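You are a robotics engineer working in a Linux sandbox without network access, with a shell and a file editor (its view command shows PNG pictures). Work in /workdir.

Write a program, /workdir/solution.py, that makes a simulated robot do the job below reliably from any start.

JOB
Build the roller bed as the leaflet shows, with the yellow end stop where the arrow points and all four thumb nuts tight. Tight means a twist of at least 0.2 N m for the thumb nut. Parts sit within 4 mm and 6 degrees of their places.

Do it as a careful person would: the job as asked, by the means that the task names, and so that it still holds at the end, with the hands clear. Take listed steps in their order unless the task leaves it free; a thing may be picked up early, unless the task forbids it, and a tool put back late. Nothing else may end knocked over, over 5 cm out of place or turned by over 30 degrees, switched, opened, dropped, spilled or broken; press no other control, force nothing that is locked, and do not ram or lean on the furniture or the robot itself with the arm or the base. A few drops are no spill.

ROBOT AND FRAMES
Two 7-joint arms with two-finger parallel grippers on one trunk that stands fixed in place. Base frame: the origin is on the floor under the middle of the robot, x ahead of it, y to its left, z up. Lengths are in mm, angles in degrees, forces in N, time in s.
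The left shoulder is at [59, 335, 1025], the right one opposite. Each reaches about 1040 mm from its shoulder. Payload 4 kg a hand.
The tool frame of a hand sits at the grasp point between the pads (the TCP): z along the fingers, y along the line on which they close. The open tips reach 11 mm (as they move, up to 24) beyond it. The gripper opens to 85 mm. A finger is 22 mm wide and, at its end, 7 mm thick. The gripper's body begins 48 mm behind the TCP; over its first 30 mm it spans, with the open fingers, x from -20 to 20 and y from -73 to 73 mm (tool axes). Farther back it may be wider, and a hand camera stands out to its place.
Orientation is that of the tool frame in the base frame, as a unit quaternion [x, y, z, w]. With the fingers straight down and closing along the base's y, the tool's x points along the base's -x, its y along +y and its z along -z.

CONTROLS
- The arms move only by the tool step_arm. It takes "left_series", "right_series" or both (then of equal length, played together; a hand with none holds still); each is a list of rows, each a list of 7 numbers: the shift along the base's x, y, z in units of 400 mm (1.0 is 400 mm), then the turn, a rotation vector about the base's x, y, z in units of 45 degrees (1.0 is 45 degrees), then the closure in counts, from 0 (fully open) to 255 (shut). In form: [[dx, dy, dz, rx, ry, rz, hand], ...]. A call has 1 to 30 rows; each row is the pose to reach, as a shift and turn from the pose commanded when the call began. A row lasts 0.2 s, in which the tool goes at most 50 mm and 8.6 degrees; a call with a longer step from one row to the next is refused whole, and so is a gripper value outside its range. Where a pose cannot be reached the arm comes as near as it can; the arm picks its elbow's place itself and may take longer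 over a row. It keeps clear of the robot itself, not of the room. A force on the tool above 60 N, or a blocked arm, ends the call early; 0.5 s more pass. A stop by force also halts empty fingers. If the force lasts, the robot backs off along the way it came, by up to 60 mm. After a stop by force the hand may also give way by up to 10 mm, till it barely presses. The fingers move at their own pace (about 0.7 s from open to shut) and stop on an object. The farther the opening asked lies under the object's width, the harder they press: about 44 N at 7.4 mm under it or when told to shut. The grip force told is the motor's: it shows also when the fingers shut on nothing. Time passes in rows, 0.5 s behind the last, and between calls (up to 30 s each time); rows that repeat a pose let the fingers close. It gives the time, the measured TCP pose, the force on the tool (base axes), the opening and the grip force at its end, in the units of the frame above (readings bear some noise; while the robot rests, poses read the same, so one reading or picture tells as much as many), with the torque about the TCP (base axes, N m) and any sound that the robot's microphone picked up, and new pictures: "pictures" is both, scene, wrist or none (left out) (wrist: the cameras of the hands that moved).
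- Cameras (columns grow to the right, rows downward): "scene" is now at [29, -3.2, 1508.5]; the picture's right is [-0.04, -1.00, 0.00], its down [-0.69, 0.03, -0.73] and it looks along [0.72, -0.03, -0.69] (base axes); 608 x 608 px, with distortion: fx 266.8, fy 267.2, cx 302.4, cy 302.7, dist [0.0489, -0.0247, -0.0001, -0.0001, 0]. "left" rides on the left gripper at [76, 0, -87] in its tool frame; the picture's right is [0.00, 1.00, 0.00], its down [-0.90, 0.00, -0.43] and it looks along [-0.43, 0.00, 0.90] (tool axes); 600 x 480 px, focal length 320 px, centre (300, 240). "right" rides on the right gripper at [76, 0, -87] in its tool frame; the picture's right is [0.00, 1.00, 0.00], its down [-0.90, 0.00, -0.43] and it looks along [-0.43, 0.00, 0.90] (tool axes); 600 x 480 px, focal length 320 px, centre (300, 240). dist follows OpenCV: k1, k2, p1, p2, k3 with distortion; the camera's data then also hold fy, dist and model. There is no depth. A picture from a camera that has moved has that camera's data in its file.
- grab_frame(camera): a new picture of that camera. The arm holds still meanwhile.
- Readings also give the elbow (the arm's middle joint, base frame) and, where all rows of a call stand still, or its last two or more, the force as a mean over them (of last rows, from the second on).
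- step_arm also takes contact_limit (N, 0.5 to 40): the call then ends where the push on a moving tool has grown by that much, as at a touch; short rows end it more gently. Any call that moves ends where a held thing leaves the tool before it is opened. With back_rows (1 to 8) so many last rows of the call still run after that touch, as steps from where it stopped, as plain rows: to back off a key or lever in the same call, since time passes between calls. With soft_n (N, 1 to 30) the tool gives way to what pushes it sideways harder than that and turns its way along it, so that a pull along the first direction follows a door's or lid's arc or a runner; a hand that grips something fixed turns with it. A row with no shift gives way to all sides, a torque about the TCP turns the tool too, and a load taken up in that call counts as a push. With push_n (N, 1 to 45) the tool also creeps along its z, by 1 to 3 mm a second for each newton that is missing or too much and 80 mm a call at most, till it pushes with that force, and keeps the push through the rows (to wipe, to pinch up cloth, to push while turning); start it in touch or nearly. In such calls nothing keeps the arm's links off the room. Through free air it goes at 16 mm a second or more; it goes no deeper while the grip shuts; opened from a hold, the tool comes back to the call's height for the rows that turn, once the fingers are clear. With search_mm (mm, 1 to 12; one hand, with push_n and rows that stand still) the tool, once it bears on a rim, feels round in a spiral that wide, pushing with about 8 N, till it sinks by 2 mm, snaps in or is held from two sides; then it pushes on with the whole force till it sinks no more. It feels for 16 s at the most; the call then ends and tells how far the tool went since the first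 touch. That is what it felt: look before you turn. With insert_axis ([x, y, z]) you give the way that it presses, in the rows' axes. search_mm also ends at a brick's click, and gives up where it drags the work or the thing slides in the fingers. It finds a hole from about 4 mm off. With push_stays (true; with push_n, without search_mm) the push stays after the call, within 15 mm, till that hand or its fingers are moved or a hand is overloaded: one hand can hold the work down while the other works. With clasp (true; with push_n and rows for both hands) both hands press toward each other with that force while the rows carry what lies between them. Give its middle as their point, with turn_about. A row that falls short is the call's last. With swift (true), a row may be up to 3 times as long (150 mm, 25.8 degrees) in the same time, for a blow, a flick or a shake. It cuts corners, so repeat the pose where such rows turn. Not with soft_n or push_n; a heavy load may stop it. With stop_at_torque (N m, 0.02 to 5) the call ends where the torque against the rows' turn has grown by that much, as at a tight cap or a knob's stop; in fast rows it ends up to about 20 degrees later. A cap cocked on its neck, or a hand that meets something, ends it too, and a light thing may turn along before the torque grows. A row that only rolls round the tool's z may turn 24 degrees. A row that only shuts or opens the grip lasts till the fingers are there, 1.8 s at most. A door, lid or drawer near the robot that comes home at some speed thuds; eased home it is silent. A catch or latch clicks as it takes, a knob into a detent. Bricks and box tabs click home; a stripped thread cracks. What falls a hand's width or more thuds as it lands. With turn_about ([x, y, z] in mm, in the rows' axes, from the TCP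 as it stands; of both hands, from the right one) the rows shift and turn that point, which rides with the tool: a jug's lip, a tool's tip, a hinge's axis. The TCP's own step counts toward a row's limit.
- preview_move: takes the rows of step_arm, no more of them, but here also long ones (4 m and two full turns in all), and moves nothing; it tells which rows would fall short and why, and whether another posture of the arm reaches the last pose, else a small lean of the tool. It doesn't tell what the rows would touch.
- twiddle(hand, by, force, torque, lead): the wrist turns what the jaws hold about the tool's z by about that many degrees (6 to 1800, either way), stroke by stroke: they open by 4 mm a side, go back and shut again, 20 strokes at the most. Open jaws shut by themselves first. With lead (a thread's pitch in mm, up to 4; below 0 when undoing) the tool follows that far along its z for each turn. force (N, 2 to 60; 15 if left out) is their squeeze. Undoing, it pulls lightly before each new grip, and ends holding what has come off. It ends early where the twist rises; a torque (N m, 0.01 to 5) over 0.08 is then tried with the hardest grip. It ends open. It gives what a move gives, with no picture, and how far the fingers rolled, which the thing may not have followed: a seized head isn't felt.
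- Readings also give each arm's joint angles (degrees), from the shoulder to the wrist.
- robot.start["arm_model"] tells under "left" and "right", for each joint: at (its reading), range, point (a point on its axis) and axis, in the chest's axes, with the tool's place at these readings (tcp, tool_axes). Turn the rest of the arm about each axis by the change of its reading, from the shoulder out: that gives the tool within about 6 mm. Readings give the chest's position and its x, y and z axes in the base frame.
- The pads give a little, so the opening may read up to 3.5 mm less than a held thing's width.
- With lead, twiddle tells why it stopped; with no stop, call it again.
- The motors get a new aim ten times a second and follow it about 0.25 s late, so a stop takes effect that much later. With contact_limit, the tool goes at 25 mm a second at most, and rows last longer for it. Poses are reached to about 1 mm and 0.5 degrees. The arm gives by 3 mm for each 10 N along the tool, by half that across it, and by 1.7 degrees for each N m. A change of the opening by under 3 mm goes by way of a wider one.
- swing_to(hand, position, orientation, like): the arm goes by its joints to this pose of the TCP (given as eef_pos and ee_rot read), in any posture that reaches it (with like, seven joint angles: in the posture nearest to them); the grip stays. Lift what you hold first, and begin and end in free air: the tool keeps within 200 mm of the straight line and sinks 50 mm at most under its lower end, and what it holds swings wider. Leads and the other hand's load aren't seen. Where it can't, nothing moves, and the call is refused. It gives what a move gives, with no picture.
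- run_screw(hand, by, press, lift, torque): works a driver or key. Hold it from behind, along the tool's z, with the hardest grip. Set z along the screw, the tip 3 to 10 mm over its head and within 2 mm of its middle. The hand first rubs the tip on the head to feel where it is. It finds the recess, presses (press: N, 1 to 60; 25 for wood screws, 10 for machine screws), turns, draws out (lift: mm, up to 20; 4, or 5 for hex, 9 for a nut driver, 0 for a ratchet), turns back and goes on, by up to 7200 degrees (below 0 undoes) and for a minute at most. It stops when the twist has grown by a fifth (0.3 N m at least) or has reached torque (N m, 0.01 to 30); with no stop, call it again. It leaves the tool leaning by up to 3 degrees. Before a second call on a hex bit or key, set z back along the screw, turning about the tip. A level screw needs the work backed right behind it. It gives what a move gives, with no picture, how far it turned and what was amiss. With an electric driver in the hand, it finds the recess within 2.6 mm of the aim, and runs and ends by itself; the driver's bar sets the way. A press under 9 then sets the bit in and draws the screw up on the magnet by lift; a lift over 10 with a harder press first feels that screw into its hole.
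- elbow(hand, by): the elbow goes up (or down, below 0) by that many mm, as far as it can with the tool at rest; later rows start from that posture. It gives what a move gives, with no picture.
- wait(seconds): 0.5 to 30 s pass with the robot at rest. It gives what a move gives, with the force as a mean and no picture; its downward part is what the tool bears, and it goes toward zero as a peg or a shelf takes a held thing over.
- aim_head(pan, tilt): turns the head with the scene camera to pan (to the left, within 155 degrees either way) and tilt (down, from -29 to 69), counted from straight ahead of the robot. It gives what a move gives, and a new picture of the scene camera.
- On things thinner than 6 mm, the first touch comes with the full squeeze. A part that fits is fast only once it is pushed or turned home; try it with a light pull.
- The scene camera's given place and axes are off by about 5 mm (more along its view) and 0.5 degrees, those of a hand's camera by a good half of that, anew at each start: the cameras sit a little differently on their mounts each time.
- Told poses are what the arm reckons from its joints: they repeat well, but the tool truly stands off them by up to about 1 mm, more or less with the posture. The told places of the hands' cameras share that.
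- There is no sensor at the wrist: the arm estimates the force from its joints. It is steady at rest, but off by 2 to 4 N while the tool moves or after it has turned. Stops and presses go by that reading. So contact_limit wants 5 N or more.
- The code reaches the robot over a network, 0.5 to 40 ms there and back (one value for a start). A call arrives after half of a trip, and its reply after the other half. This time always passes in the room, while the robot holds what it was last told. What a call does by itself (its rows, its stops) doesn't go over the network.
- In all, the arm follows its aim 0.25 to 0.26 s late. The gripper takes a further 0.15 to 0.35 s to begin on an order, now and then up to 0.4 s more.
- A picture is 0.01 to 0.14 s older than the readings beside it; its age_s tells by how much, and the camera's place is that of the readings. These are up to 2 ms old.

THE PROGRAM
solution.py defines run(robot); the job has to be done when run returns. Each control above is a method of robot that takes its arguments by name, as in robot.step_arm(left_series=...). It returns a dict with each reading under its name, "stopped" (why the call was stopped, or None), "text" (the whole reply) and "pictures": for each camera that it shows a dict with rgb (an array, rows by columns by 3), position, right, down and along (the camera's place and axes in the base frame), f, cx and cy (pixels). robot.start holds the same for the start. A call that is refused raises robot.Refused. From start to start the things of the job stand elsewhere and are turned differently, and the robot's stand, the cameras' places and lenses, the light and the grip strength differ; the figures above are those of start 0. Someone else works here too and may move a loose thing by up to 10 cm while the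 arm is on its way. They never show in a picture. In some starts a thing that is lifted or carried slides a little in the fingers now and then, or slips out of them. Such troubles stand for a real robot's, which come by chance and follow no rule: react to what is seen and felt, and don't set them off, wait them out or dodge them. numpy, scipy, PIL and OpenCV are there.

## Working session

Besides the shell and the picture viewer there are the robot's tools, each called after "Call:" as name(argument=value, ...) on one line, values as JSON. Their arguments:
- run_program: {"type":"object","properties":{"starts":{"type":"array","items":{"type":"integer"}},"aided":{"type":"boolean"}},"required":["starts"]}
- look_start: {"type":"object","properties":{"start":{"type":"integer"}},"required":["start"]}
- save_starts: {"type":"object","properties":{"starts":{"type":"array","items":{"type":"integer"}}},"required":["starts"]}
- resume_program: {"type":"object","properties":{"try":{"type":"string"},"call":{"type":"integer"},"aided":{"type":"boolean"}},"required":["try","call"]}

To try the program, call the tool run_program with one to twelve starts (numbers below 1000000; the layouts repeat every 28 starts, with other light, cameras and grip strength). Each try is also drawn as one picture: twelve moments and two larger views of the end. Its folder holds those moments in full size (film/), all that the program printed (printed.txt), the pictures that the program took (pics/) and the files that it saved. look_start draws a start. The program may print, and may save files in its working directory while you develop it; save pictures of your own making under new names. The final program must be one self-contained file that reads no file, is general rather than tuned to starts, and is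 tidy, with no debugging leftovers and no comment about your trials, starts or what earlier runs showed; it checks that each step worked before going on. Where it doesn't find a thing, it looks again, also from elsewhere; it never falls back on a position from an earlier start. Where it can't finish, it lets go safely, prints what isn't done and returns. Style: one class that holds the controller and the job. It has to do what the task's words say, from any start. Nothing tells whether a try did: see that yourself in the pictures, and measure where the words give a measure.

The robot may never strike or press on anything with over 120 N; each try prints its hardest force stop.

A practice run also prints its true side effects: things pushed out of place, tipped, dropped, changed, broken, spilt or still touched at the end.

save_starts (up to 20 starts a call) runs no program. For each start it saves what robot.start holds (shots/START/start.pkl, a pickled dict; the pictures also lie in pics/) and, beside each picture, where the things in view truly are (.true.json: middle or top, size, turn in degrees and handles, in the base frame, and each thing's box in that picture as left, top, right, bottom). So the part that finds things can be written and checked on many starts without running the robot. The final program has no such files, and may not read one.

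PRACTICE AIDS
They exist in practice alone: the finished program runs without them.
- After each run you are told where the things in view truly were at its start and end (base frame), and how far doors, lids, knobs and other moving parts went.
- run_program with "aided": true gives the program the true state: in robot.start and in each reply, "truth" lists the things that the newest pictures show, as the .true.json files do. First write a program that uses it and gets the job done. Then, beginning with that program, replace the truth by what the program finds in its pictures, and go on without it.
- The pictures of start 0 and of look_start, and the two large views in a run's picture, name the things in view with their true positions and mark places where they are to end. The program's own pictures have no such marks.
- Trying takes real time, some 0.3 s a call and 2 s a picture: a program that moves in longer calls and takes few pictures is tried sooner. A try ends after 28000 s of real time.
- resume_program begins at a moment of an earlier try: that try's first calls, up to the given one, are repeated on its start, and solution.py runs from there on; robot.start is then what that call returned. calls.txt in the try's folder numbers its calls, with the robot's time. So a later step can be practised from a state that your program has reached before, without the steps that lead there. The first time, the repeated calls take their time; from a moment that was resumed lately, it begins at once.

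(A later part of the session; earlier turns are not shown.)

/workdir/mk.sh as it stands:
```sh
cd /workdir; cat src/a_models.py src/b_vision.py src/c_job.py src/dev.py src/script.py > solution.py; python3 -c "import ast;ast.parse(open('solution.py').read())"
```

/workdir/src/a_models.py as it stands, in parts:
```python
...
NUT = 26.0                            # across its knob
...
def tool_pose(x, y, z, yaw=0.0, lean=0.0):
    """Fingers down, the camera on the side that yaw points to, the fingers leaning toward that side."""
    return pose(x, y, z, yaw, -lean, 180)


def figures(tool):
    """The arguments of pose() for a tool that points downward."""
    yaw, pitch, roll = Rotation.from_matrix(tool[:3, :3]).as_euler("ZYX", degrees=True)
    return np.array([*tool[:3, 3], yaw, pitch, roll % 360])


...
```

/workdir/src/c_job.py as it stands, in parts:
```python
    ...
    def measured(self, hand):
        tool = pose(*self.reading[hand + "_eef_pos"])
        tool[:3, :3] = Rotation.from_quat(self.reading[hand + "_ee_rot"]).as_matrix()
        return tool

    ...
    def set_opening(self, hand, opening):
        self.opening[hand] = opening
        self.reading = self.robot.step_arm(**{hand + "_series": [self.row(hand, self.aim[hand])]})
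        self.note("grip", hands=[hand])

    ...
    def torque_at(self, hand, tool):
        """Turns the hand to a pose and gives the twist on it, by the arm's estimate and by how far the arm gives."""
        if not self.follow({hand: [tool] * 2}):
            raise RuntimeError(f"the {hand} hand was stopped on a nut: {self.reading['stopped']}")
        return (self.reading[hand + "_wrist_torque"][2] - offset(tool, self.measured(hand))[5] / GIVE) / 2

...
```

```bash
cd /workdir && sed -n 1,380p src/c_job.py
```

```text
    # ------------------------------------------------------------ moving

    def measured(self, hand):
        tool = pose(*self.reading[hand + "_eef_pos"])
        tool[:3, :3] = Rotation.from_quat(self.reading[hand + "_ee_rot"]).as_matrix()
        return tool

    def row(self, hand, goal):
        start = self.aim[hand]
        turn = Rotation.from_matrix(goal[:3, :3] @ start[:3, :3].T).as_rotvec(degrees=True)
        closure = np.clip(255 * (1 - self.opening[hand] / 85.3), 0, 255)
        return np.r_[(goal - start)[:3, 3] / 400, turn / 45, closure].tolist()

    def follow(self, tracks, **stops):
        """Takes hands through lists of poses. Tells whether nothing stopped them."""
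        for first in range(0, max(map(len, tracks.values())), 30):
            stretch = {hand: track[first:first + 30] for hand, track in tracks.items()}
            series = {hand + "_series": [self.row(hand, step) for step in stretch[hand]] for hand in tracks}
            self.reading = self.robot.step_arm(**series, **stops)
            for hand in tracks:
                self.aim[hand] = stretch[hand][-1]
            self.note("move", hands=list(tracks))
            if self.reading["stopped"]:
                self.aim.update({hand: self.measured(hand) for hand in tracks})
            self.check_hold()
            if self.reading["stopped"]:
                return False
        return True

    def check_hold(self):
        for hand, part in self.held.items():
            if part and self.reading[hand + "_width"] < 0.5 * part.width:
                self.held[hand], self.parts = None, self.others(part)
                raise RuntimeError(f"the {part.name} slipped out of the fingers")

    def move(self, goals, pace=45.0, **stops):
        """Takes hands straight to their goals, pace mm a row at most."""
        starts = {hand: figures(self.aim[hand]) for hand in goals}
        ways = {hand: figures(goals[hand]) - starts[hand] for hand in goals}
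        count = int(max(max(norm(way[:3]) / pace, norm(way[3:]) / 7.5) for way in ways.values())) + 1
        shares = np.minimum(np.arange(1, count + 2) / count, 1)
        return self.follow({hand: [pose(*starts[hand] + share * ways[hand]) for share in shares] for hand in goals},
                           **stops)

    def wiggle(self, hand, place, height, size):
        """Lowers the held part to a height over a place, to and fro in all directions so that holes find their studs."""
        goal, shares = self.over(hand, place, height), np.arange(1, 29) / 28
        drop = self.aim[hand][2, 3] - goal[2, 3]
        sways = [pose(z=drop * max(1 - share / 0.8, 0), yaw=360 * share)[:3] @ [size * np.sin(8 * np.pi * share), 0, 0, 1]
                 for share in shares]
        self.follow({hand: [pose(*sway) @ goal for sway in sways] + [goal] * 2})

    def glide(self, hand, goal):
        """A move through free air, where the arm should end as aimed."""
        for _ in range(2):
            if not self.move({hand: goal}, 35.0 if self.held[hand] else 45.0):
                raise RuntimeError(f"the {hand} hand was stopped: {self.reading['stopped']}")
            error = offset(goal, self.measured(hand))
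            if norm(error[:3]) < 1.8 and norm(error[3:]) < 0.8:
                return
            self.aim[hand] = self.measured(hand)
            if norm(error[:3]) > 12:
                raise RuntimeError(f"the {hand} hand didn't get where it was sent")

    def obstacles(self, part):
        """Points on everything but this part."""
        return np.vstack([carry(other.pose, other.model.skin) for other in self.others(part)] + [[0, 0, TABLE]])

    def safe_height(self, hand):
        """The lowest TCP height at which the hand and what it holds pass over everything."""
        part = self.held[hand]
        top = self.obstacles(part)[:, 2].max()
        if not part:
            return top + 50
        return top + 18 + self.aim[hand][2, 3] - carry(self.aim[hand] @ part.grip, part.model.skin)[:, 2].min()

    def travel(self, hand, goal):
        """Up, across and down; a held part is turned first and then carried along the middle of the table."""
        height, start = self.safe_height(hand), self.aim[hand]
        across = raised(goal, max(height - goal[2, 3], 0))
        route = [raised(start, max(height - start[2, 3], 0))]
        if self.held[hand] and abs(start[1, 3] - goal[1, 3]) > 60:
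            lane = pose(LANE - goal[0, 3]) @ across
            route += [self.within_reach(hand, step) for step in (pose(y=start[1, 3] - goal[1, 3]) @ lane, lane)]
        for step in route + [across, goal]:
            if norm(offset(self.aim[hand], step)) > 0.5:
                self.glide(hand, step)

    def set_opening(self, hand, opening):
        self.opening[hand] = opening
        self.reading = self.robot.step_arm(**{hand + "_series": [self.row(hand, self.aim[hand])]})
        self.note("grip", hands=[hand])

    def close_on(self, hand, name, width):
        self.set_opening(hand, 0.0)
        if not -3.5 < self.reading[hand + "_width"] - width < 2:
            raise RuntimeError(f"the fingers didn't close on the {name}")

    @staticmethod
    def lookout(hand, place=LOOKOUTS[0]):
        """From here a hand's camera looks down on its half of the table."""
        return tool_pose(place[0], place[1] * HANDS[hand] - 20, TABLE + place[2], lean=27)

    def unfold(self):
        """Swings the arms to their lookouts, with the elbows up and the wrists mid-range; one may have to wait for the other."""
        for hand in [*HANDS] * 2:
            goal = self.lookout(hand)
            if norm(offset(goal, self.measured(hand))) > 5:
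                with suppress(self.robot.Refused):
                    self.reading = self.robot.swing_to(
                        hand=hand, position=goal[:3, 3].tolist(), like=[5, 10, 0, 90, 0, 55, 0],
                        orientation=Rotation.from_matrix(goal[:3, :3]).as_quat().tolist())
                    self.aim[hand] = self.measured(hand) if self.reading["stopped"] else goal

    def overview(self, place):
        """Pictures of the table from both hands."""
        self.opening = dict.fromkeys(HANDS, 85.0)
        self.move({hand: self.lookout(hand, place) for hand in HANDS})
        return [self.look(hand) for hand in HANDS]

    def make_way(self, hand):
        """Parks the other arm to the side."""
        other, = HANDS.keys() - {hand}
        parked = tool_pose(520, 430 * HANDS[other], TABLE + 260, lean=10)
        if norm(offset(self.aim[other], parked)) > 10:
            self.travel(other, parked)

    # ------------------------------------------------------------ choosing hand and grasp

    @staticmethod
    def stretch(hand, tool):
        """From the shoulder to the wrist."""
        return tool[:3, 3] - WRIST * tool[:3, 2] - SHOULDER * [1, HANDS[hand], 1]

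    def within_reach(self, hand, tool):
        """A pose drawn back toward the robot till the arm reaches it with ease."""
        while norm(self.stretch(hand, tool)) > EASY_REACH and tool[0, 3] > WORKSPACE[0]:
            tool = pose(-10) @ tool
        return tool

    def strain(self, hand, tool):
        """How awkward a pose is for an arm."""
        stretch, lean = self.stretch(hand, tool), np.degrees(np.arcsin(np.clip(tool[2, 0], -1, 1)))
        length, outward, across = norm(stretch), heading(tool) * HANDS[hand], -tool[1, 3] * HANDS[hand]
        if not 300 < length < FULL_REACH or abs(outward) > 125 or across > 260 or lean < -28 or tool[2, 2] > -0.38:
            return HOPELESS
        slope = np.arcsin(stretch[2] / length) - np.arccos((length ** 2 + FOREARM ** 2 - UPPER_ARM ** 2) / (2 * length * FOREARM))
        forearm = np.r_[np.cos(slope) * stretch[:2] / norm(stretch[:2]), np.sin(slope)]
        wrist_bend = np.degrees(np.arccos(forearm @ tool[:3, 2]))
        excesses = length - EASY_REACH, 2 * (25 - wrist_bend), wrist_bend - 100, outward - 45, across - 150, abs(lean - 18) - 22
        return sum(max(excess, 0) for excess in excesses) + 0.01 * length + 0.05 * abs(outward)

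    def ways(self, parts, grasps, goals, hands=HANDS, room=lambda tool, width: 0):
        """For each hand, grasp and part, the easiest of the goals to bring it to; room rates the fingers' room there."""
        for hand, grasp in product(hands, grasps):
            starts = [(self.strain(hand, raised(part.pose @ turn @ grasp.pose, 0.7 * LOOK)), part, turn)
                      for part in parts for turn in part.posture.turns
                      if (part.pose @ turn @ grasp.pose)[2, 0] < 0.72]  # leaning further, the fingers hide the part
            if any(start[0] < HOPELESS for start in starts):
                cost, goal = cheapest([(self.strain(hand, raised(goal @ grasp.pose, 50)), goal) for goal in goals],
                                      lambda goal: room(goal @ grasp.pose, grasp.width))
                cost += grasp.dislike + 12 * self.setbacks * np.random.random()  # after a setback, try it differently
                for strain, part, turn in starts:
                    yield cost + strain, SimpleNamespace(hand=hand, grasp=grasp, part=part, start=part.pose @ turn, goal=goal)

    def crowding(self, part, tool, width):
        """How much the open gripper lacks room among the things round a part."""
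        points = carry(inv(tool), self.obstacles(part))
        points = points[norm(points, axis=1) < 200]
        return 25 * max(4 - distances(points, np.r_[gripper_solids(width + 16), CAMERA_BODY]).min(initial=4), 0)

    def easiest(self, ways):
        """The way with the least strain on the arm and the most room for the fingers, if there is one."""
        _, way = cheapest(
            [(cost + 2 * abs(sway), SimpleNamespace(**vars(way), sway=pose(y=sway)))
             for cost, way in ways if cost < HOPELESS for sway in way.grasp.sways],
            lambda way: self.crowding(way.part, way.start @ way.grasp.pose @ way.sway, way.grasp.width))
        self.note("plan", *([way.part.name, way.hand, round(_), way.sway[1, 3], figures(way.start @ way.grasp.pose).round(), figures(way.goal @ way.grasp.pose).round()] if way else []))
        return way

    # ------------------------------------------------------------ taking and placing

    def sight(self, hand, part):
        """Makes sure by a close picture that a part lies where it is thought to."""
        view, expected = self.look(hand), part.pose
        if part is self.base:
            return self.track_base(view)
        if self.measure([view], part, LYING):
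            self.mind_notches(view, part)
            if norm(offset(expected, part.pose)) < 25:
                return
        self.parts = self.others(part)
        raise RuntimeError(f"the {part.name} isn't where it was")

    def take_hold(self, way):
        """Looks at a part from above, and closes the fingers on it."""
        if not way:
            raise RuntimeError("a part is out of the hands' reach")
        hand, part, width, grasp = way.hand, way.part, way.grasp.width, way.grasp.pose @ way.sway
        part.pose = way.start
        self.make_way(hand)
        self.opening[hand] = 60.0
        self.travel(hand, raised(part.pose @ grasp, LOOK))
        self.sight(hand, part)
        self.opening[hand] = width + 16.0
        self.glide(hand, pose(*35 * (part.pose @ part.posture.frame)[:3, 2]) @ part.pose @ grasp)
        self.sight(hand, part)
        self.move({hand: part.pose @ grasp}, 5.0, contact_limit=14)
        if norm(offset(part.pose @ grasp, self.aim[hand])[:3]) > 4:
            raise RuntimeError(f"the fingers met something on their way to the {part.name}")
        self.close_on(hand, part.name, width)

    def pick(self, way):
        self.take_hold(way)
        part = self.held[way.hand] = way.part
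        part.grip, part.width = inv(way.grasp.pose), way.grasp.width
        if part.name != "roller":
            self.leave_edge(way.hand)

    def leave_edge(self, hand):
        """Takes a part that lies near the table's edge inward, low and as far as there is room, before it is lifted."""
        part, goal = self.held[hand], raised(self.aim[hand], 4)
        solids, points = np.r_[part.model.solids @ inv(part.grip), gripper_solids(part.width)], self.obstacles(part)
        while (goal @ part.grip)[0, 3] < LANE - 50 and distances(carry(inv(pose(5) @ goal), points), solids).min() > 7:
            goal = pose(5) @ goal
        if goal[0, 3] > self.aim[hand][0, 3] + 10:
            self.move({hand: raised(self.aim[hand], 4)})
            self.move({hand: goal}, 20.0)

    def measure_held(self, view, hand):
        part = self.held[hand]
        if not self.measure([view], part, HELD, (12, 8, 5, 3, 2, 2), [view.tool @ slide @ part.grip for slide in SLIDES[1:]]):
            raise RuntimeError(f"the {part.name} isn't in the fingers as it was taken")
        part.grip = inv(view.tool) @ part.pose

    def misfit(self, part, slot):
        """How far the two ends of a part are from where a slot has them, in the slot's axes."""
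        ends = np.outer(SIGNS, [part.model.half_length, 0, 0])
        return carry(inv(self.base.pose @ slot) @ part.pose, ends) - ends

    def inspect(self, hand, slot):
        """Measures the held part and the base in one picture, and gives the misfit."""
        view = self.look(hand)
        self.measure_held(view, hand)
        self.track_base(view)
        self.note("misfit", self.misfit(self.held[hand], slot).round(2).ravel(), self.reading[hand + "_contact_force"])
        return self.misfit(self.held[hand], slot)

    def over(self, hand, place, height):
        """The tool pose that has the held part so high over a place."""
        return raised(place, height) @ inv(self.held[hand].grip)

    def line_up(self, hand, slot):
        """Brings the held part right over its slot."""
        hover = KINDS[self.held[hand].name].hover
        for _ in range(4):
            self.glide(hand, self.over(hand, self.base.pose @ slot, hover))
            if abs(self.inspect(hand, slot) - [0, 0, hover]).max() < 3:
                return
        raise RuntimeError(f"the {self.held[hand].name} doesn't keep still in the fingers")

    def pass_ledges(self, hand, slot, ledges, size):
        """Works the held part down past the heights at which its holes may catch. Tells whether it went."""
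        self.move({hand: self.over(hand, self.base.pose @ slot, max(ledges) + 1)}, 3.0)
        self.wiggle(hand, self.base.pose @ slot, min(ledges) - 4.5, size)
        return self.inspect(hand, slot)[:, 2].max() < min(ledges) - 1.8

    def thread_on(self, hand, slot, size):
        """Lowers a rail, keeper or stop onto its two studs, and a rail on past the ends of their threads."""
        tips = [z for _, y, z in carry(inv(slot), STUDS) if abs(y) < 1]
        if not self.pass_ledges(hand, slot, tips, size):
            return False
        if min(tips) > RAIL and not any(self.pass_ledges(hand, slot, [RAIL], size) for size in (3, 4, 2.5, 4.5)):
            return False
        self.move({hand: self.over(hand, level(self.held[hand].pose), slot[2, 3] + 0.3)}, 4.0, contact_limit=14)
        return self.inspect(hand, slot)[:, 2].max() < 7

    def lay_in(self, hand, slot):
        """Lowers a roller into its notches."""
        self.move({hand: self.over(hand, self.base.pose @ slot, 0.3)}, 4.0, contact_limit=14)
        return self.inspect(hand, slot)[:, 2].max() < 4.5

    def start_nut(self, hand, slot, size):
        """Sets a nut on its stud; if it stays on the tip, the hand feels round for the stud."""
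        self.move({hand: self.over(hand, self.base.pose @ slot, 4)})
        self.wiggle(hand, self.base.pose @ slot, -0.5, size / 2)
        if self.inspect(hand, slot)[:, 2].mean() < 1.5:
            return True
        self.follow({hand: [self.aim[hand]] * 3}, push_n=10, search_mm=4, insert_axis=[0, 0, -1])
        self.aim[hand] = self.measured(hand)
        return self.inspect(hand, slot)[:, 2].mean() < 1.5

    def lower(self, hand, slot, size):
        """Lowers the held part into its slot. Tells whether it is ready to be let go."""
        name = self.held[hand].name
        if name == "roller":
            return self.lay_in(hand, slot)
        return self.start_nut(hand, slot, size) if name == "nut" else self.thread_on(hand, slot, size)

    def release(self, hand):
        part, self.held[hand] = self.held[hand], None
        self.set_opening(hand, part.width + 8.0)
        self.glide(hand, raised(self.aim[hand], 40))

    def seat(self, hand, slot):
        part = self.held[hand]
        hover = KINDS[part.name].hover
        above = self.over(hand, self.base.pose @ slot, hover)
        self.travel(hand, raised(above, max(self.safe_height(hand) - above[2, 3], 0)))
        self.inspect(hand, slot)
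        for size in (2, 3, 4, 2.5):
            self.line_up(hand, slot)
            if self.lower(hand, slot, size):
                return self.release(hand)
            self.move({hand: raised(self.aim[hand], hover - self.misfit(part, slot)[:, 2].min())}, 6.0)
        raise RuntimeError(f"the {part.name} doesn't go into its place")

    def check_seated(self, hand, part, slot):
        """Looks from above and from aside whether a part that has been let go sits in its slot."""
        self.opening[hand], part.pose = 60.0, self.base.pose @ slot
        above, views = raised(self.aim[hand], 50), []
        for tool in (above, min((above @ pose(y=s * 70) for s in SIGNS), key=lambda tool: self.strain(hand, tool))):
            self.glide(hand, tool)
            views.append(self.look(hand))
        self.track_base(views[0])
        self.fit(views, [(self.base, STEADY), (views[1], 2 * TOLD)])
        part.pose, part.stray = self.base.pose @ slot, True
        if not self.measure(views, part, SEATED):
            self.parts = self.others(part)
            raise RuntimeError(f"the {part.name} isn't seen at its place")
        self.note("seated", self.misfit(part, slot).round(2).ravel())
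        if self.slot_index(part) is None:
            raise RuntimeError(f"the {part.name} doesn't sit well in its place")

    def slot_index(self, part):
        """Which of the open slots a part sits in, if any; a nut may have run down its stud."""
        for index, slot in enumerate(self.open_slots.get(part.name, [])):
            for turn, run in product(KINDS[part.name].postures[0].turns, (0, 3, NUT_RUN) if part.name == "nut" else (0,)):
                upright = part.pose[2, 2] > 0.99 or part.name == "roller"
                if upright and abs(self.misfit(part, raised(slot @ turn, -run))).max() <= 3.5:
                    return index
        return None

    def finish(self, part):
        """Takes a part that sits in an open slot as a piece of the base; a nut is tightened first."""
        index = self.slot_index(part)
        slot, edges = self.open_slots[part.name][index], part.model.edges
        if part.name == "nut":
            slot = raised(slot, -NUT_RUN)
            self.tighten(part, slot)
        edges = np.c_[carry(slot, edges[:, :3]), edges[:, 3:6] @ slot[:3, :3].T, edges[:, 6]]
        self.base.model = shape([self.base.model.edges, edges], [*self.base.model.solids, *part.model.solids @ inv(slot)])
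        self.parts = self.others(part)
        self.seated.append((part.name, slot))
        del self.open_slots[part.name][index]
        self.setbacks = 0

    # ------------------------------------------------------------ tightening

    @staticmethod
    def on_nut(nut, yaw, lift=0.0):
        return tool_pose(*nut.pose[:2, 3], nut.pose[2, 3] + 10 + fingertip(NUT) + lift, yaw)

    def stroke(self, hand, nut):
        """Runs a loose nut down by one stroke with a light grip; the open fingers go back above the fins.

        Tells whether all went smoothly."""
        yaws = np.linspace(STROKE / 2, -STROKE / 2, 13)
        self.opening[hand] = NUT - 2.5
        if not self.follow({hand: [self.on_nut(nut, yaw, (yaw - yaws[0]) / 360 * PITCH) for yaw in yaws]}, stop_at_torque=0.7):
            self.move({hand: self.on_nut(nut, min(heading(self.aim[hand]) + 40, yaws[0]))})  # frees a finger caught on a fin
            return False
        if self.reading[hand + "_width"] < NUT - 2.4:
            return False
        nut.pose = raised(nut.pose, -STROKE_RUN)
        self.opening[hand] = NUT + 12.0
        back = [self.on_nut(nut, yaw, 22) for yaw in [*yaws[::-1], yaws[0]]]
        self.follow({hand: [self.aim[hand], *back, self.on_nut(nut, yaws[0], 8), self.on_nut(nut, yaws[0])]})
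        return norm(offset(self.on_nut(nut, yaws[0]), self.measured(hand))[:3]) < 3.5
```

```bash
cd /workdir && sed -n 381,746p src/c_job.py; cat src/dev.py
```

```text
    def torque_at(self, hand, tool):
        """Turns the hand to a pose and gives the twist on it, by the arm's estimate and by how far the arm gives."""
        if not self.follow({hand: [tool] * 2}):
            raise RuntimeError(f"the {hand} hand was stopped on a nut: {self.reading['stopped']}")
        return (self.reading[hand + "_wrist_torque"][2] - offset(tool, self.measured(hand))[5] / GIVE) / 2

    def twist(self, hand, nut):
        """Turns a nut on in small steps with the hardest grip, by a stroke at most. Gives its twist if it got tight.

        The readings are rough, so a twist short of firm counts only if the knob's corners force the fingers apart."""
        torques = [self.torque_at(hand, self.on_nut(nut, STROKE / 2 - back)) for back in (4, 0, 4, 0)]  # with open fingers
        self.set_opening(hand, 0.0)
        twist, narrowest = 0.0, NUT + 2
        for turn in range(6, STROKE + 1, 6):
            torques.append(self.torque_at(hand, self.on_nut(nut, STROKE / 2 - turn, -turn / 360 * PITCH)))
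            zero, width = np.median(torques[:max(len(torques) - 7, 4)][-10:]), self.reading[hand + "_width"]
            if width < NUT - 3.5:
                raise RuntimeError("the fingers have lost a nut")
            twist, narrowest = max(twist, np.mean(torques[-2:]) - zero), min(narrowest, width)
            if twist >= FIRM or (twist >= TIGHT and width > narrowest + 0.8):
                self.note("twists", np.round(torques, 2), round(zero, 2), round(twist, 2), self.reading[hand + "_grasp_force"], "TIGHT")
                return twist
        self.note("twists", np.round(torques, 2), round(zero, 2), round(twist, 2), self.reading[hand + "_grasp_force"], "LOOSE")
        return None

    def tighten(self, nut, seat):
        """Runs a nut that rests on its stud down by quick strokes, and turns the last bit slowly till it is tight.

        A quick stroke on a nut that has seated would shove the fingers against a fin."""
        hand = min(HANDS, key=lambda hand: norm(self.stretch(hand, self.on_nut(nut, 0))))
        self.make_way(hand)
        twist, to_go = None, NUT_RUN
        for _ in range(10):
            self.opening[hand] = NUT + 12.0
            self.travel(hand, raised(self.on_nut(nut, STROKE / 2), 35))
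            view = self.look(hand)
            self.track_base(view)
            if not self.measure([view], nut, np.array([3, 3, 4, 0.1, 0.1, 0.1])):
                raise RuntimeError("a nut isn't on its stud any more")
            gap = self.misfit(nut, seat)[:, 2].mean()
            self.note("gap", round(gap, 2), twist)
            if twist and gap < NUT_RUN / 2:
                return print(f"A nut is tight, with a twist of about {twist:.2f} N m.")
            if not self.move({hand: self.on_nut(nut, STROKE / 2)}, 5.0, contact_limit=14):
                raise RuntimeError("the fingers met something on their way to a nut")
            to_go, smooth = min(to_go, gap if gap > NUT_RUN / 2 else 0), True
            while smooth and to_go > STROKE_RUN + 0.5:
                to_go, smooth = to_go - STROKE_RUN, self.stroke(hand, nut)
            twist = smooth and self.twist(hand, nut)
            self.set_opening(hand, NUT + 5.0)
            self.move({hand: raised(self.aim[hand], 25)})
        raise RuntimeError("a nut doesn't get tight")

    # ------------------------------------------------------------ building parts in

    def due(self):
        """The kind of part that the leaflet wants next."""
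        return next(name for name, slots in self.open_slots.items() if slots)

    def goals(self, part):
        """Where a part may be built in now, as it lies; rollers fill the bed from its middle."""
        slots = self.open_slots[part.name] if part.posture is KINDS[self.due()].postures[0] else []
        if part.name == "roller":
            slots = [slot for slot in slots if abs(slot[0, 3]) == min(abs(other[0, 3]) for other in slots)]
        return [self.base.pose @ slot @ turn for slot in slots for turn in part.posture.turns]

    def build_in(self, hand, goal):
        part, slot = self.held[hand], inv(self.base.pose) @ goal
        self.seat(hand, slot)
        self.check_seated(hand, part, slot)
        self.finish(part)

    def install(self, parts):
        """Takes the handiest of these parts and builds it in."""
        way = self.easiest(self.ways(parts, parts[0].posture.grasps, self.goals(parts[0])))
        self.pick(way)
        self.build_in(way.hand, way.goal)

    # ------------------------------------------------------------ putting parts down and righting them

    def free_places(self, part, lie, keep_free=NOWHERE):
        """Poses with room for a part to lie in this posture, near where parts were laid out."""
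        solids = [keep_free] + [other.model.solids @ inv(other.pose) for other in self.others(part)]
        rests = [place for name, place in self.laid_out if name == "roller"]
        if part.name == "roller":
            places = [place @ turn for place in rests for turn in lie.turns]
        else:
            solids += [ROLLER_REST @ inv(place) for place in rests]
            places = [level(place) @ pose(x, y, 0, yaw) @ lie.resting
                      for (name, place), x, y, yaw in product(self.laid_out, (0, 50, -50), (0, 12, -12), range(0, 360, 45))
                      if name in ("rail", "keeper", part.name)]
        solids = np.vstack(solids + [TABLE_EDGES])
        room = np.array([distances(carry(place, part.model.skin[::3]), solids).min() for place in places])
        return [place for place, gap in zip(places, room) if gap >= min(room.max(), 20)]

    def put_down(self, hand, place):
        part = self.held[hand]
        self.travel(hand, self.over(hand, place, 20))
        with suppress(RuntimeError):
            self.measure_held(self.look(hand), hand)
        self.move({hand: self.over(hand, place, -0.5)}, 4.0, contact_limit=10)
        self.release(hand)
        part.pose = place
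        part.posture = max(KINDS[part.name].postures, key=lambda lie: lie.resting[2, :3] @ place[2, :3])
        part.stray = part.posture is not KINDS[part.name].postures[0]

    def put_away(self, hand):
        """Puts the held part down at the free place that is easiest to reach."""
        part = self.held[hand]
        _, place = cheapest([(self.strain(hand, self.over(hand, place, 50)), place) for place in self.free_places(part, part.posture)],
                            lambda place: self.crowding(part, self.over(hand, place, 0), part.width))
        if place is None:
            raise RuntimeError(f"there is no place to put the {part.name}")
        self.put_down(hand, place)

    def way_aside(self, part, places):
        return self.easiest(self.ways([part], part.posture.grasps, places, room=lambda *hand: self.crowding(part, *hand)))

    def shift(self, way):
        self.pick(way)
        self.put_down(way.hand, way.goal)

    def meetings(self, part):
        """For a fallen bar: the hand that holds it out, its pose then, and the better posture in which the other takes it."""
        postures = KINDS[part.name].postures
        better = postures[:-1] if part.posture.resting[2, 2] < -0.9 else postures[:1]
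        for (hand, side), yaw, lie in product(HANDS.items(), (0, 180), better):
            place = pose(*MEETING, roll=-45 * side) @ pose(yaw=yaw) @ inv(part.posture.frame)
            if (place @ lie.frame)[:3, 2] @ pose(roll=45 * side)[:3, 2] > 0.9:
                yield hand, place, lie

    def way_to_meeting(self, part):
        return self.easiest(way for hand, place, _ in self.meetings(part)
                            for way in self.ways([part], part.posture.grasps, [place], [hand]))

    def held_level(self, hand, place):
        """The tool pose that has the held part at a tilted place, but with the hand upright."""
        frame = self.held[hand].posture.frame
        return self.over(hand, level(place @ frame) @ inv(frame), place[2, 3] - TABLE)

    def hand_over(self, way):
        """Gives a fallen bar a quarter turn: one hand holds it out tilted, the other takes it and builds it in or puts it down."""
        giver, part = way.hand, way.part
        taker, = HANDS.keys() - {giver}
        lie = next(lie for _, place, lie in self.meetings(part) if np.allclose(place, way.goal))
        self.pick(way)
        self.travel(giver, self.held_level(giver, way.goal))
        self.glide(giver, self.over(giver, way.goal, 0))
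        self.measure_held(self.look(giver), giver)
        along = np.array([[0, 0, 15], [0, 0, -50]])
        theirs = carry(inv(part.grip), along)[:, 0]
        _, grasp = cheapest([(grasp.dislike + self.strain(taker, part.pose @ grasp.pose), grasp) for grasp in lie.grasps],
                            lambda grasp: 3 * max(70 - abs(carry(grasp.pose, along)[:, 0] - theirs).min(), 0))
        if not grasp:
            raise RuntimeError(f"the {part.name} can't be handed over")
        self.opening[taker] = grasp.width + 16.0
        self.glide(taker, pose(*60 * (part.pose @ lie.frame)[:3, 2]) @ part.pose @ grasp.pose)
        self.move({taker: part.pose @ grasp.pose}, 5.0, contact_limit=14)
        self.close_on(taker, part.name, grasp.width)
        away = pose(*70 * (part.pose @ part.posture.frame)[:3, 2])
        self.held[giver], self.held[taker] = None, part
        self.set_opening(giver, part.width + 16.0)
        part.grip, part.width, part.posture = inv(grasp.pose), grasp.width, lie
        self.glide(giver, away @ self.aim[giver])
        self.make_way(taker)
        self.glide(taker, self.held_level(taker, way.goal))
        _, goal = cheapest([(self.strain(taker, self.over(taker, goal, 50)), goal) for goal in self.goals(part)])
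        if goal is None:
            self.put_away(taker)
        else:
            self.build_in(taker, goal)

    def tidy(self, part):
        """Brings a part that has fallen a step nearer to standing upright at a free place."""
        postures = KINDS[part.name].postures
        if part.posture is postures[0] or part.name == "nut":
            better = [lie for lie in postures if lie.resting[2, 2] > part.posture.resting[2, 2]] or postures[:1]
            ways = (self.way_aside(part, self.free_places(part, lie)) for lie in better)
            return self.shift(next(filter(None, ways), None))
        way = self.way_to_meeting(part)
        if way:
            return self.hand_over(way)
        places = [place for place in self.free_places(part, part.posture)
                  if self.way_to_meeting(SimpleNamespace(**{**vars(part), "pose": place}))]
        self.shift(self.way_aside(part, places))

    # ------------------------------------------------------------ bringing the far studs within reach

    def stud_reach(self, base_pose):
        """How far an arm must stretch to work upright over the worst stud."""
        studs = carry(base_pose, STUDS + [0, 0, 45])
        return max(min(norm(self.stretch(hand, tool_pose(*stud))) for hand in HANDS) for stud in studs)

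    def plan_slide(self):
        """The shortest slide of the base that brings all studs within reach, and the parts that are in its way.

        So is a part that would be penned in between the base and the table's edge."""
        now, options = self.base.pose, []
        skew = heading(now) % 180 - 90
        for aside, share in product((0, 12, -12, 25, -25), (0.5, 1)):
            goal = pose(0, aside) @ now @ pose(yaw=-share * skew)
            while self.stud_reach(goal) > EASY_REACH + 5:
                goal = pose(-3) @ goal
            swept = np.vstack([KINDS["base"].model.solids @ inv(now @ nudge(done * offset(now, goal)))
                               for done in (0.25, 0.5, 0.75, 1)])
            swept = np.r_[swept, KINDS["base"].model.solids[:1] @ inv(pose(-100) @ goal)]
            gaps = [(distances(carry(part.pose, part.model.skin), swept).min(), part)
                    for part in self.others(self.base)]
            cost = norm((goal - now)[:2, 3]) + sum(150 if gap < 6 else 2 * max(20 - gap, 0) for gap, _ in gaps)
            options.append((cost, goal, swept, [part for gap, part in gaps if gap < 6]))
        return min(options, key=lambda option: option[0])[1:]

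    def slide_base(self):
        """Draws the base toward the robot by a rail or a keeper that sits on it."""
        goal, swept, in_the_way = self.plan_slide()
        self.note("slide", self.base.pose[:3, 3].round(), goal[:3, 3].round(), round(heading(goal)), [p.name for p in in_the_way])
        for part in in_the_way:
            self.shift(self.way_aside(part, self.free_places(part, part.posture, swept)))
        handle = "rail" if self.seated[-1][0] == "rail" else "keeper"
        handles = [SimpleNamespace(**{**vars(grasp), "pose": slot @ grasp.pose})
                   for name, slot in self.seated if name == handle for grasp in KINDS[name].postures[0].grasps]
        way = self.easiest(self.ways([self.base], handles, [goal]))
        self.take_hold(way)
        hand, grasp = way.hand, way.grasp.pose
        self.move({hand: goal @ grasp}, 5.0)
        give = np.clip((self.aim[hand] - self.measured(hand))[:2, 3], -15, 15)
        self.move({hand: pose(*give) @ self.aim[hand]}, 5.0)
        self.base.pose = level(self.measured(hand) @ inv(grasp))
        self.move({hand: self.base.pose @ grasp}, 5.0)
        self.set_opening(hand, way.grasp.width + 16)
        self.glide(hand, raised(self.aim[hand], 90))
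        self.track_base(self.look(hand))
        self.slides += 1

    # ------------------------------------------------------------ taking stock

    def examine(self, name, middle):
        """Looks at a spot from four sides, and adds the part of this kind if one lies there."""
        hand, views = "left" if middle[1] > -20 else "right", []
        self.make_way(hand)
        self.opening[hand] = 85.0
        for back, aside in ((40, 0), (50, 115), (150, 0), (50, -115)):
            tool = tool_pose(max(middle[0] - back, 480), np.clip(middle[1] + aside, -560, 560), TABLE + 170, lean=27)
            self.travel(hand, self.within_reach(hand, tool))
            views.append(self.look(hand))
        half_length, suspects = KINDS[name].model.half_length, []
        for supports in (LEVELS, slopes(half_length)):
            suspects += self.suspects(views, name, supports, middle, 35 + half_length / 3)
            _, proof, part = max(suspects, key=lambda entry: entry[0], default=(0, 0, None))
            if proof > 0.85:
                break
        self.note("examine", name, middle.round(), round(proof, 2), *([figures(part.pose).round(1)] if part else []))
        if proof > KINDS[name].proof + 0.15:
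            part.posture = max(KINDS[name].postures, key=lambda lie: lie.resting[2, :3] @ part.pose[2, :3])
            part.stray = True
            self.parts.append(part)

    def hunt(self, name, views):
        """Examines the spots where the pictures most likely show a missing part."""
        suspects = [entry for view in views for entry in self.suspects([view], name, LEVELS, view.pose[:2, 3] + [150, 0], 280)]
        examined = []
        for *_, part in sorted(suspects, key=lambda entry: -entry[0]):
            middle = part.pose[:2, 3]
            if self.missing(name) and len(examined) < 3 and all(norm(middle - other) > 35 for other in examined):
                self.note("suspect", name, np.round(_, 2), figures(part.pose).round())
                examined.append(middle)
                self.examine(name, middle)

    def find_base_again(self, views):
        """Looks for the base round where it was. Tells whether it was found."""
        was, base = level(self.base.pose), self.base
        guesses = [was] + [guess for view in views for guess in self.likely_poses(
            view, base.model, pose(z=TABLE), np.ones_like(view.image[..., 0]), was[:2, 3], 130, 2)]
        fits = []
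        for guess in guesses:
            base.pose = guess @ pose(yaw=180 * (guess[:3, 0] @ was[:3, 0] < 0))
            self.fit(views, [(base, LYING)])
            fits.append((self.agreement(views, base), base.pose))
        proof, best = max(fits, key=lambda entry: entry[0])
        base.pose = best if proof > KINDS["base"].proof else was
        self.note("base again", np.round([f[0] for f in fits], 2), offset(was, base.pose).round(1))
        return base.pose is best

    def views_of_base(self):
        """Pictures from the first lookout that shows the base."""
        for place in LOOKOUTS:
            views = self.overview(place)
            if not self.base:
                self.survey(views)
            if self.find_base_again(views) if self.base else self.loose("base"):
                return views
        raise LookupError("the base is nowhere to be seen")

    def take_stock(self):
        """Finds where everything is; what isn't where it was is hunted for from several lookouts."""
        self.unfold()
        views = self.views_of_base()
        if not self.base:
            self.base, = self.loose("base")
            self.calibrate(views)
            self.laid_out = [(part.name, part.pose) for part in self.others(self.base)]
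        else:
            for part in self.others(self.base):
                nearest = min(views, key=lambda view: norm((view.pose - part.pose)[:3, 3]))
                was = part.pose
                if not self.measure([nearest], part, LYING) or norm(offset(was, part.pose)[:3]) > 5:
                    self.parts = self.others(part)
        for place, name in product(LOOKOUTS, self.open_slots):
            if self.missing(name):
                self.hunt(name, self.overview(place))

    def let_go(self, hand):
        """Puts down what a hand holds, and lifts the hand clear."""
        part = self.held[hand]
        if part:
            with suppress(RuntimeError):
                if self.move({hand: raised(self.aim[hand], 45)}, 5.0, contact_limit=20):
                    self.put_away(hand)
        if self.held[hand]:
            self.held[hand], self.parts = None, self.others(part)
            self.move({hand: raised(self.aim[hand], TABLE - self.aim[hand][2, 3])}, 5.0, contact_limit=10)
        self.set_opening(hand, min(self.reading[hand + "_width"] + 8, 85))
        for _ in range(2):
            self.move({hand: raised(self.aim[hand], max(TABLE + 170 - self.aim[hand][2, 3], 0))})

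    # ------------------------------------------------------------ the job

    def advance(self):
        """Does the next thing: fallen parts come first, then the leaflet's next step."""
        name = self.due()
        strays = [part for part in self.parts if part.stray]
        placed = [part for part in self.loose(name) if self.slot_index(part) is not None]
        handle = self.seated and self.seated[-1][0] != "roller"
        if placed:
            self.finish(placed[0])
        elif strays and self.goals(strays[0]):
            self.install(strays[:1])
        elif strays:
            self.tidy(strays[0])
        elif handle and self.slides < 3 and self.stud_reach(self.base.pose) > EASY_REACH + 20:
            self.slide_base()
        elif self.loose(name):
            self.install(self.loose(name))
        else:
            raise LookupError(f"a {name} is nowhere to be seen")

    def build(self):
        """Does the job; after a setback it lets go, takes stock and goes on."""
        while any(self.open_slots.values()) and self.setbacks < PATIENCE:
            try:
                self.take_stock()
                while any(self.open_slots.values()):
                    self.advance()
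            except (RuntimeError, ValueError, self.robot.Refused) as setback:
                print(f"Setback: {setback}.")
                self.note("SETBACK", setback)
                self.setbacks += 1
            except LookupError as loss:
                print(f"Giving up: {loss}.")
                self.setbacks = PATIENCE
            for hand in HANDS:
                with suppress(RuntimeError, ValueError, self.robot.Refused):
                    self.let_go(hand)
        undone = [f"{len(slots)} x {name}" for name, slots in self.open_slots.items() if slots]
        print("Not done: " + ", ".join(undone) if undone else "The roller bed is built and its four nuts are tight.")


import pickle, traceback, os, time
np.set_printoptions(precision=2, suppress=True, linewidth=200)
class Counter:
    def __init__(s, robot, n=0): s.r = robot; s.n = n; s.start = robot.start; s.Refused = robot.Refused; s.last = None
    def __getattr__(s, k):
        f = getattr(s.r, k)
        def g(**a):
            s.n += 1; s.last = f(**a)
            if k in ('twiddle',): LOG.write(f'{s.n} {k} {a} -> {[l for l in s.last["text"].split(chr(10)) if not l.startswith(("left_","right_","chest","head"))]} {[q for q in s.last if not q.startswith(("left_","right_"))]}\n')
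            return s.last
        return g
FULL={'base':'roller bed base','rail':'notched rail','keeper':'keeper strip','roller':'roller','stop':'end stop','nut':'thumb nut'}
class Dev(RollerBedBuilder):
    def note(s, *a, hands=(), view=None, part=None):
        l = s.reading; x = ''
        for h in hands:
            x += f" | {h[0]} {figures(s.aim[h]).round(1)[:5]} e{(figures(s.measured(h))-figures(s.aim[h])).round(1)} F{l[h+'_contact_force']} T{l[h+'_wrist_torque']} w{l[h+'_width']} J{[round(j) for j in l[h+'_joint angles']]}"
        if hands and l['stopped']: x += ' STOP ' + str(l['stopped'])
        if hands and 'sound' in l['text'].lower(): x += ' SOUND ' + ' '.join(t for t in l['text'].split('\n') if 'sound' in t.lower())
        LOG.write(f"{s.robot.n} t{l['clock']:.0f} " + ' '.join(map(str, a)) + x + '\n'); LOG.flush()
        if view is not None: s.shots.setdefault(view.n, []).append(pickle.dumps((part.name, part.pose, a)))
    def look(s, hand):
        v = super().look(hand); v.n = s.robot.n
        pic = s.robot.last['pictures'][hand]
        pickle.dump(dict(pic=pic, hand=hand, truth=s.robot.last.get('truth'), state=s.state()), open(f'v{v.n:04d}.pkl', 'wb'))
        return v
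    def state(s): return {k: v for k, v in s.__dict__.items() if k not in ('robot', 'shots')} | {'reading': {k: v for k, v in s.reading.items() if k != 'pictures'}}
    def truth(s, name, near):
        t = [t for t in s.robot.last.get('truth', []) if t['name'] == FULL[name]]
        if t:
            t = min(t, key=lambda t: norm(np.array(t['centre'][:2]) - near)); s.note('TRUTH', name, t['centre'], t['yaw'], t['tilt'], t['foot_top_z'])
    def examine(s, name, middle):
        super().examine(name, middle); s.truth(name, middle)
    def finish(s, part):
        super().finish(part); s.checkpoint(part.name)
    def take_stock(s):
        s.checkpoint('stock'); super().take_stock(); s.checkpoint('stocked')
    def checkpoint(s, name):
        s.note('CHECKPOINT', name); pickle.dump(s.state(), open(f'c{s.robot.n:04d}.pkl', 'wb'))
def relink(j):
    for p in j.parts:
        p.posture = max(KINDS[p.name].postures, key=lambda lie: lie.resting[2, :3] @ p.posture.resting[2, :3])
        if p.name != 'base': p.model = KINDS[p.name].model
def run(robot):
    global LOG
    LOG = open('log.txt', 'w'); t0 = time.time()
    j = Dev(Counter(robot)); j.shots = {}; j.run_name = None; START = int(os.getcwd().split('start')[-1]) if 'start' in os.getcwd() else None; print(os.getcwd()) if START is None else 0
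    for name, call in RESUME:
        state = pickle.load(open(f'/workdir/runs/{name}/c{call:04d}.pkl', 'rb'))
        if abs(state['reading']['clock'] - robot.start['clock']) < 3 and norm(np.subtract(state['reading']['left_eef_pos'], robot.start.get('left_eef_pos', state['reading']['left_eef_pos']))) < 2:
            j.__dict__.update(state); j.robot.n = call; j.run_name = name; relink(j)
    try: script(j)
    except Exception: LOG.write(traceback.format_exc()); print(traceback.format_exc()[-300:])
    LOG.write(f'real {time.time()-t0:.0f}\n'); LOG.close()
```

```bash
cd /workdir && cat t22.py; ls runs | tail -20; grep -h "twists" runs/029_*/log.txt | sed -e 's/\[.*\]//' | awk '{print $4,$5,$6,$7}' | sort -k2 -n | head -30
```

```text
import re,sys,glob,numpy as np
for d in sorted(glob.glob('runs/'+sys.argv[1])):
    L=open(d+'/log.txt').read().split('\n')
    for i,l in enumerate(L):
        if ' twists ' in l:
            k=i-1; rows=[]
            while ' grip ' not in L[k]:
                m=re.search(r'e\[([^\]]*)\].* T\[([^\]]*)\] w([\d.]+)',L[k]); rows.append((float(m[1].split()[3]),float(m[2].split(',')[2]),float(m[3]))); k-=1
            rows=np.array(rows[::-1]); t=(rows[:,1]+rows[:,0]/1.7)/2
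            tail=' '.join(L[i:i+3]); tail=tail[tail.index(']')+1:].split()[:4]
            if tail[-1]=='TIGHT':
                print(d[-3:],l.split()[0],len(t),*tail,'t',' '.join('%d'%round(100*x) for x in t[-11:]),'| w',' '.join('%d'%round(10*(x-25)) for x in rows[-5:,2]))
            else: print(d[-3:],l.split()[0],len(t),*tail,'wrange',round(np.ptp(rows[3:,2]),1))
    print(' stops:',[l.split()[0] for l in L if 'torque grew' in l or 'left the tool' in l or 'blocked' in l], 'gaps',[l.split()[3] for l in L if ' gap ' in l])
025_start115
025_start116
026_start113
027_start113
028_start109
028_start110
028_start113
028_start115
029_start117
029_start118
029_start119
029_start120
029_start121
029_start122
029_start123
029_start124
029_start125
029_start126
029_start127
029_start128
[-0.12 -0.15 -0.04 -0.22
[-0.12 -0.13 -0.21 -0.18
[-0.02 -0.1 0.04 -0.07
[-0.02 -0.06 0.03 0.03
[-0.04 -0.06 -0.08 -0.02
[-0.08 -0.06 0.01 -0.11
[-0.02 -0.05 0.03 -0.04
[-0.05 -0.05 -0.04 0.
[-0.06 -0.05 -0.22 -0.07
[-0.03 -0.04 -0.02 -0.07
[-0.06 -0.04 -0.09 -0.05
[-0.09 -0.03 -0.02 -0.04
[-0.1 -0.03 0.06 0.01
[-0.01 -0.02 -0.04 -0.05
[-0.07 -0. 0.03 0.04
[ 0.01 -0.03 -0.05
[-0.01 0.01 -0.05 -0.04
[-0.03 0.01 -0.03 0.04
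[ 0.03 -0.02 -0.01
[ 0.03 0.15 -0.03
[ 0.04 -0.05 -0.03
[ 0.04 0. -0.03
[ 0.04 0.04 0.1
[ 0.04 0.07 0.08
[ 0.04 0.09 0.14
[-0.01 0.04 -0.07 -0.07
[ 0.05 -0.01 0.13
[ 0.05 -0.02 0.06
[ 0.06 -0.04 0.06
[ 0.06 -0.05 0.01
```

```bash
cd /workdir && ls runs/029_start124* | head; W=200 ./lg 029_start124 800 830 | cut -c1-220
```

```text
c0000.pkl
c0011.pkl
c0039.pkl
c0094.pkl
c0115.pkl
c0136.pkl
c0158.pkl
c0179.pkl
c0201.pkl
c0223.pkl
800 t1262 move | l [722.1 142.4 817.9 -105. 0. ] e[0. -0.2 -0. -0.2 0.2 -0.1] F[0.0, -1.7, -1.6] w26.9
801 t1263 move | l [722.1 142.4 817.9 -111. 0. ] e[0. -0.2 -0. 0.1 0.1 -0.1] F[-0.7, 0.2, -0.3] w26.9
802 t1264 move | l [722.1 142.4 817.9 -117. 0. ] e[0. -0.1 -0.1 -0.1 0.1 -0.1] F[0.1, -1.7, -0.9] w26.9
803 t1265 move | l [722.1 142.4 817.9 -123. 0. ] e[0. -0.1 -0.1 0.1 -0. -0.2] F[1.1, -1.3, -0.1] w26.9
804 t1266 move | l [722.1 142.4 817.9 -129. 0. ] e[0. -0.1 -0.1 -0.1 0.3 -0. ] F[2.1, -3.6, 0.1] w26.9
805 t1267 move | l [722.1 142.4 817.8 -135. 0. ] e[0. -0.1 -0. 0.2 0.1 -0.2] F[-0.6, -1.7, -0.9] w26.9
805 t1267 twists [-0.06 -0.04 -0.09 -0.05 0. -0.06 -0.07 -0.08 -0.11 -0.08 -0.2 -0.14 -0.12 -0.27 -0.24 -0.21 -0.25 -0.12 -0.27 -0.19 -0.18 -0.3 -0.26 -0.28 -0.32 -0.3 -0.21 -0.2 -0.25 -0.23 -0.25 -0.
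806 t1268 grip | l [722.1 142.4 817.8 -135. 0. ] e[0. -0.1 -0. 0.2 0.1 -0.2] F[-1.6, -1.3, -0.7] w30.8
807 t1269 move | l [722.1 142.4 842.8 -135. 0. ] e[1. -0.2 0.2 0.2 0. -0.1] F[-1.7, -0.2, 0.2] w30.8
808 t1270 move | l [722.1 142.4 866.4 -135. 0. ] e[0.4 0.5 0.2 0.2 0.2 -0.2] F[1.4, 1.6, -0.4] w38.1
809 t1277 move | l [722.1 142.4 866.4 83.9 0. ] e[0.3 0. -0.2 0.1 0.2 0.1] F[-1.2, 0.4, -0.6] w38.1
810 t1279 move | l [722.1 142.4 866.4 135. 0. ] e[0.4 0. 0.2 -0. -0. -0.1] F[-0.5, 0.9, 0.4] w38.1
811 t1280 move | l [722.1 142.4 853.6 135. 0. ] e[0.4 0.1 0.3 -0. 0.1 -0. ] F[0.4, 0.0, 0.6] w38.1
812 t1280 base 321 [0.74 0.63] [0.09 -0.03 0.15 -0.01 0.01 0.01]
812 t1280 measure nut 0.91 0 [-0.15 0.02 -0.88 -0. 0. 0. ]
812 t1280 gap 0.08 None
813 t1282 move | l [721.9 142.4 817.7 135. 0. ] e[0.6 0.4 0.2 -0. -0. -0.1] F[-0.2, 0.8, -1.1] w38.1
814 t1283 move | l [721.9 142.4 817.7 131. 0. ] e[0.5 0.4 0.3 -0.1 0.1 -0.2] F[-0.9, 1.1, -1.6] w38.1
815 t1284 move | l [721.9 142.4 817.7 135. 0. ] e[0.7 0.6 0.6 0.1 -0. -0.1] F[-0.6, 0.3, -2.0] w38.1
816 t1285 move | l [721.9 142.4 817.7 131. 0. ] e[0.5 0.5 0.2 0.2 -0. -0.1] F[-0.3, 0.3, 0.6] w38.1
817 t1286 move | l [721.9 142.4 817.7 135. 0. ] e[0.6 0.7 0.5 -0. 0. -0.3] F[-0.1, 0.9, 0.1] w38.1
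818 t1287 grip | l [721.9 142.4 817.7 135. 0. ] e[0.1 0.2 0.5 -0. -0. -0.1] F[-2.8, 0.5, -0.2] w26.9
819 t1288 move | l [721.9 142.4 817.7 129. 0. ] e[0.2 0.2 0.5 0.4 -0.3 -0. ] F[-4.7, 0.2, 0.0] w26.9
820 t1289 move | l [721.9 142.4 817.7 123. 0. ] e[0.4 0. 0.5 0.1 -0.2 0.1] F[-0.5, -0.7, -0.3] w26.9
821 t1290 move | l [721.9 142.4 817.7 117. 0. ] e[0.4 0. 0.5 0.1 -0.2 0.1] F[-0.9, -0.1, 0.6] w26.3
822 t1291 move | l [721.9 142.4 817.7 111. 0. ] e[0.4 0.1 0.5 0.1 -0.3 0.1] F[-1.0, 0.2, -0.5] w25.5
823 t1292 move | l [721.9 142.4 817.6 105. 0. ] e[0.4 0.3 0.6 0.2 0.1 0.2] F[0.0, 0.3, -2.3] w24.9
824 t1293 move | l [721.9 142.4 817.6 99. 0. ] e[0.4 0.5 0.6 0.5 0.2 0.3] F[-1.1, 1.3, 0.3] w24.9
825 t1294 move | l [721.9 142.4 817.6 93. 0. ] e[0.4 0.6 0.5 0.4 0.2 0.1] F[-0.3, 0.5, -1.6] w25.2
826 t1294 move | l [721.9 142.4 817.6 87. 0. ] e[0.5 0.6 0.5 0.4 0.2 0.1] F[-0.1, 1.3, -3.5] w25.2
827 t1295 move | l [721.9 142.4 817.6 81. 0. ] e[0.6 0.7 0.5 0.6 0.2 0.1] F[0.3, 1.5, -1.7] w25.2
828 t1296 move | l [721.9 142.4 817.6 75. 0. ] e[0.7 0.8 0.4 0.7 0.1 0.2] F[-1.5, 2.7, -2.1] w26.0
828 t1296 twists [-0.04 -0.01 0.03 -0.04 0.11 -0.02 -0.03 -0.09 -0.01 0.1 0.04 0.08 0.2 0.17] -0.02 0.21 22.8 TIGHT
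829 t1298 grip | l [721.9 142.4 817.6 75. 0. ] e[0.6 0.5 0.3 0. 0.1 0.2] F[-2.2, 1.2, -1.8] w31.1
830 t1299 move | l [721.9 142.4 842.6 75. 0. ] e[0.9 0.3 0.5 0. 0.1 0.1] F[-1.1, 1.0, -2.2] w31.1
```

```bash
cd /workdir && cat > src/script.py <<'EOF'
RESUME=[]
def script(j):
    h='left'
    tool=j.measured(h); f=figures(tool)
    j.aim[h]=tool_pose(721.9,142.4,817.6,75); j.opening[h]=0.0
    for k in range(1,26):
        t=j.torque_at(h, tool_pose(721.9,142.4,817.6,75-6*k))
        LOG.write(f"   step {k} t {t:.2f} est {j.reading[h+'_wrist_torque'][2]} w {j.reading[h+'_width']} g {j.reading[h+'_grasp_force']}\n")
    j.set_opening(h, NUT+5)
    for k in range(6):
        t=j.torque_at(h, tool_pose(721.9,142.4,817.6,75-6*25+4*(k%2)))
        LOG.write(f"   open {k} t {t:.2f} est {j.reading[h+'_wrist_torque'][2]} w {j.reading[h+'_width']}\n")
EOF
sh mk.sh; sed -n 826,830p runs/029_start124/calls.txt | cut -c1-200
```

```text
826 1294.5 s step_arm
827 1295.4 s step_arm
828 1296.3 s step_arm
829 1297.8 s step_arm
830 1298.7 s step_arm
```

Call:
resume_program(try="029_start124", call=828)

```text
start 124: the program ran to its end; ended at 1328 s after 32 calls; force stops 0; side effects: none; picture: runs/030_start124/film.png
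truly, at the start (base frame, mm): roller bed base middle [695.0, -17.0, 769.0], turned -82.0 degrees; notched rail middle [700.0, 185.0, 754.0], turned 0.0 degrees; keeper strip middle [678.0, 244.0, 751.0], turned -1.0 degrees; notched rail middle [746.0, -232.0, 754.0], turned -2.0 degrees; keeper strip middle [704.0, -289.0, 751.0], turned 0.0 degrees; roller middle [572.0, 400.0, 759.0], turned -109.0 degrees; roller middle [629.0, 380.0, 759.0], turned -109.0 degrees; roller middle [685.0, 361.0, 759.0], turned -109.0 degrees; roller middle [552.0, -406.0, 759.0], turned -85.0 degrees; roller middle [612.0, -400.0, 759.0], turned -85.0 degrees; roller middle [671.0, -395.0, 759.0], turned -85.0 degrees; end stop middle [550.0, 54.0, 756.0], turned -93.0 degrees; thumb nut middle [804.0, 290.0, 749.0], turned -16.0 degrees; thumb nut middle [879.0, 298.0, 749.0], turned 29.0 degrees; thumb nut middle [738.0, -355.0, 749.0], turned 6.0 degrees; thumb nut middle [764.0, -451.0, 749.0], turned 8.0 degrees
truly, at the end (base frame, mm): roller bed base middle [649.0, -4.0, 769.0], turned -89.0 degrees; notched rail middle [574.0, -5.0, 766.0], turned -89.0 degrees; keeper strip middle [574.0, -6.0, 791.0], turned -89.0 degrees; notched rail middle [725.0, -3.0, 766.0], turned 91.0 degrees; keeper strip middle [725.0, -2.0, 791.0], turned 91.0 degrees; roller middle [647.0, 20.0, 775.0], turned 1.0 degrees; roller middle [647.0, 68.0, 775.0], turned 1.0 degrees; roller middle [646.0, 116.0, 775.0], turned 1.0 degrees; roller middle [648.0, -27.0, 775.0], turned -179.0 degrees; roller middle [650.0, -76.0, 775.0], turned -179.0 degrees; roller middle [651.0, -124.0, 775.0], turned -179.0 degrees; end stop middle [652.0, -149.0, 800.0], turned 1.0 degrees; thumb nut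 middle [572.0, 140.0, 793.0], turned -48.0 degrees; thumb nut middle [722.0, 142.0, 793.0], turned 12.0 degrees; thumb nut middle [576.0, -150.0, 797.0], turned -20.0 degrees; thumb nut middle [726.0, -148.0, 797.0], turned -19.0 degrees
```

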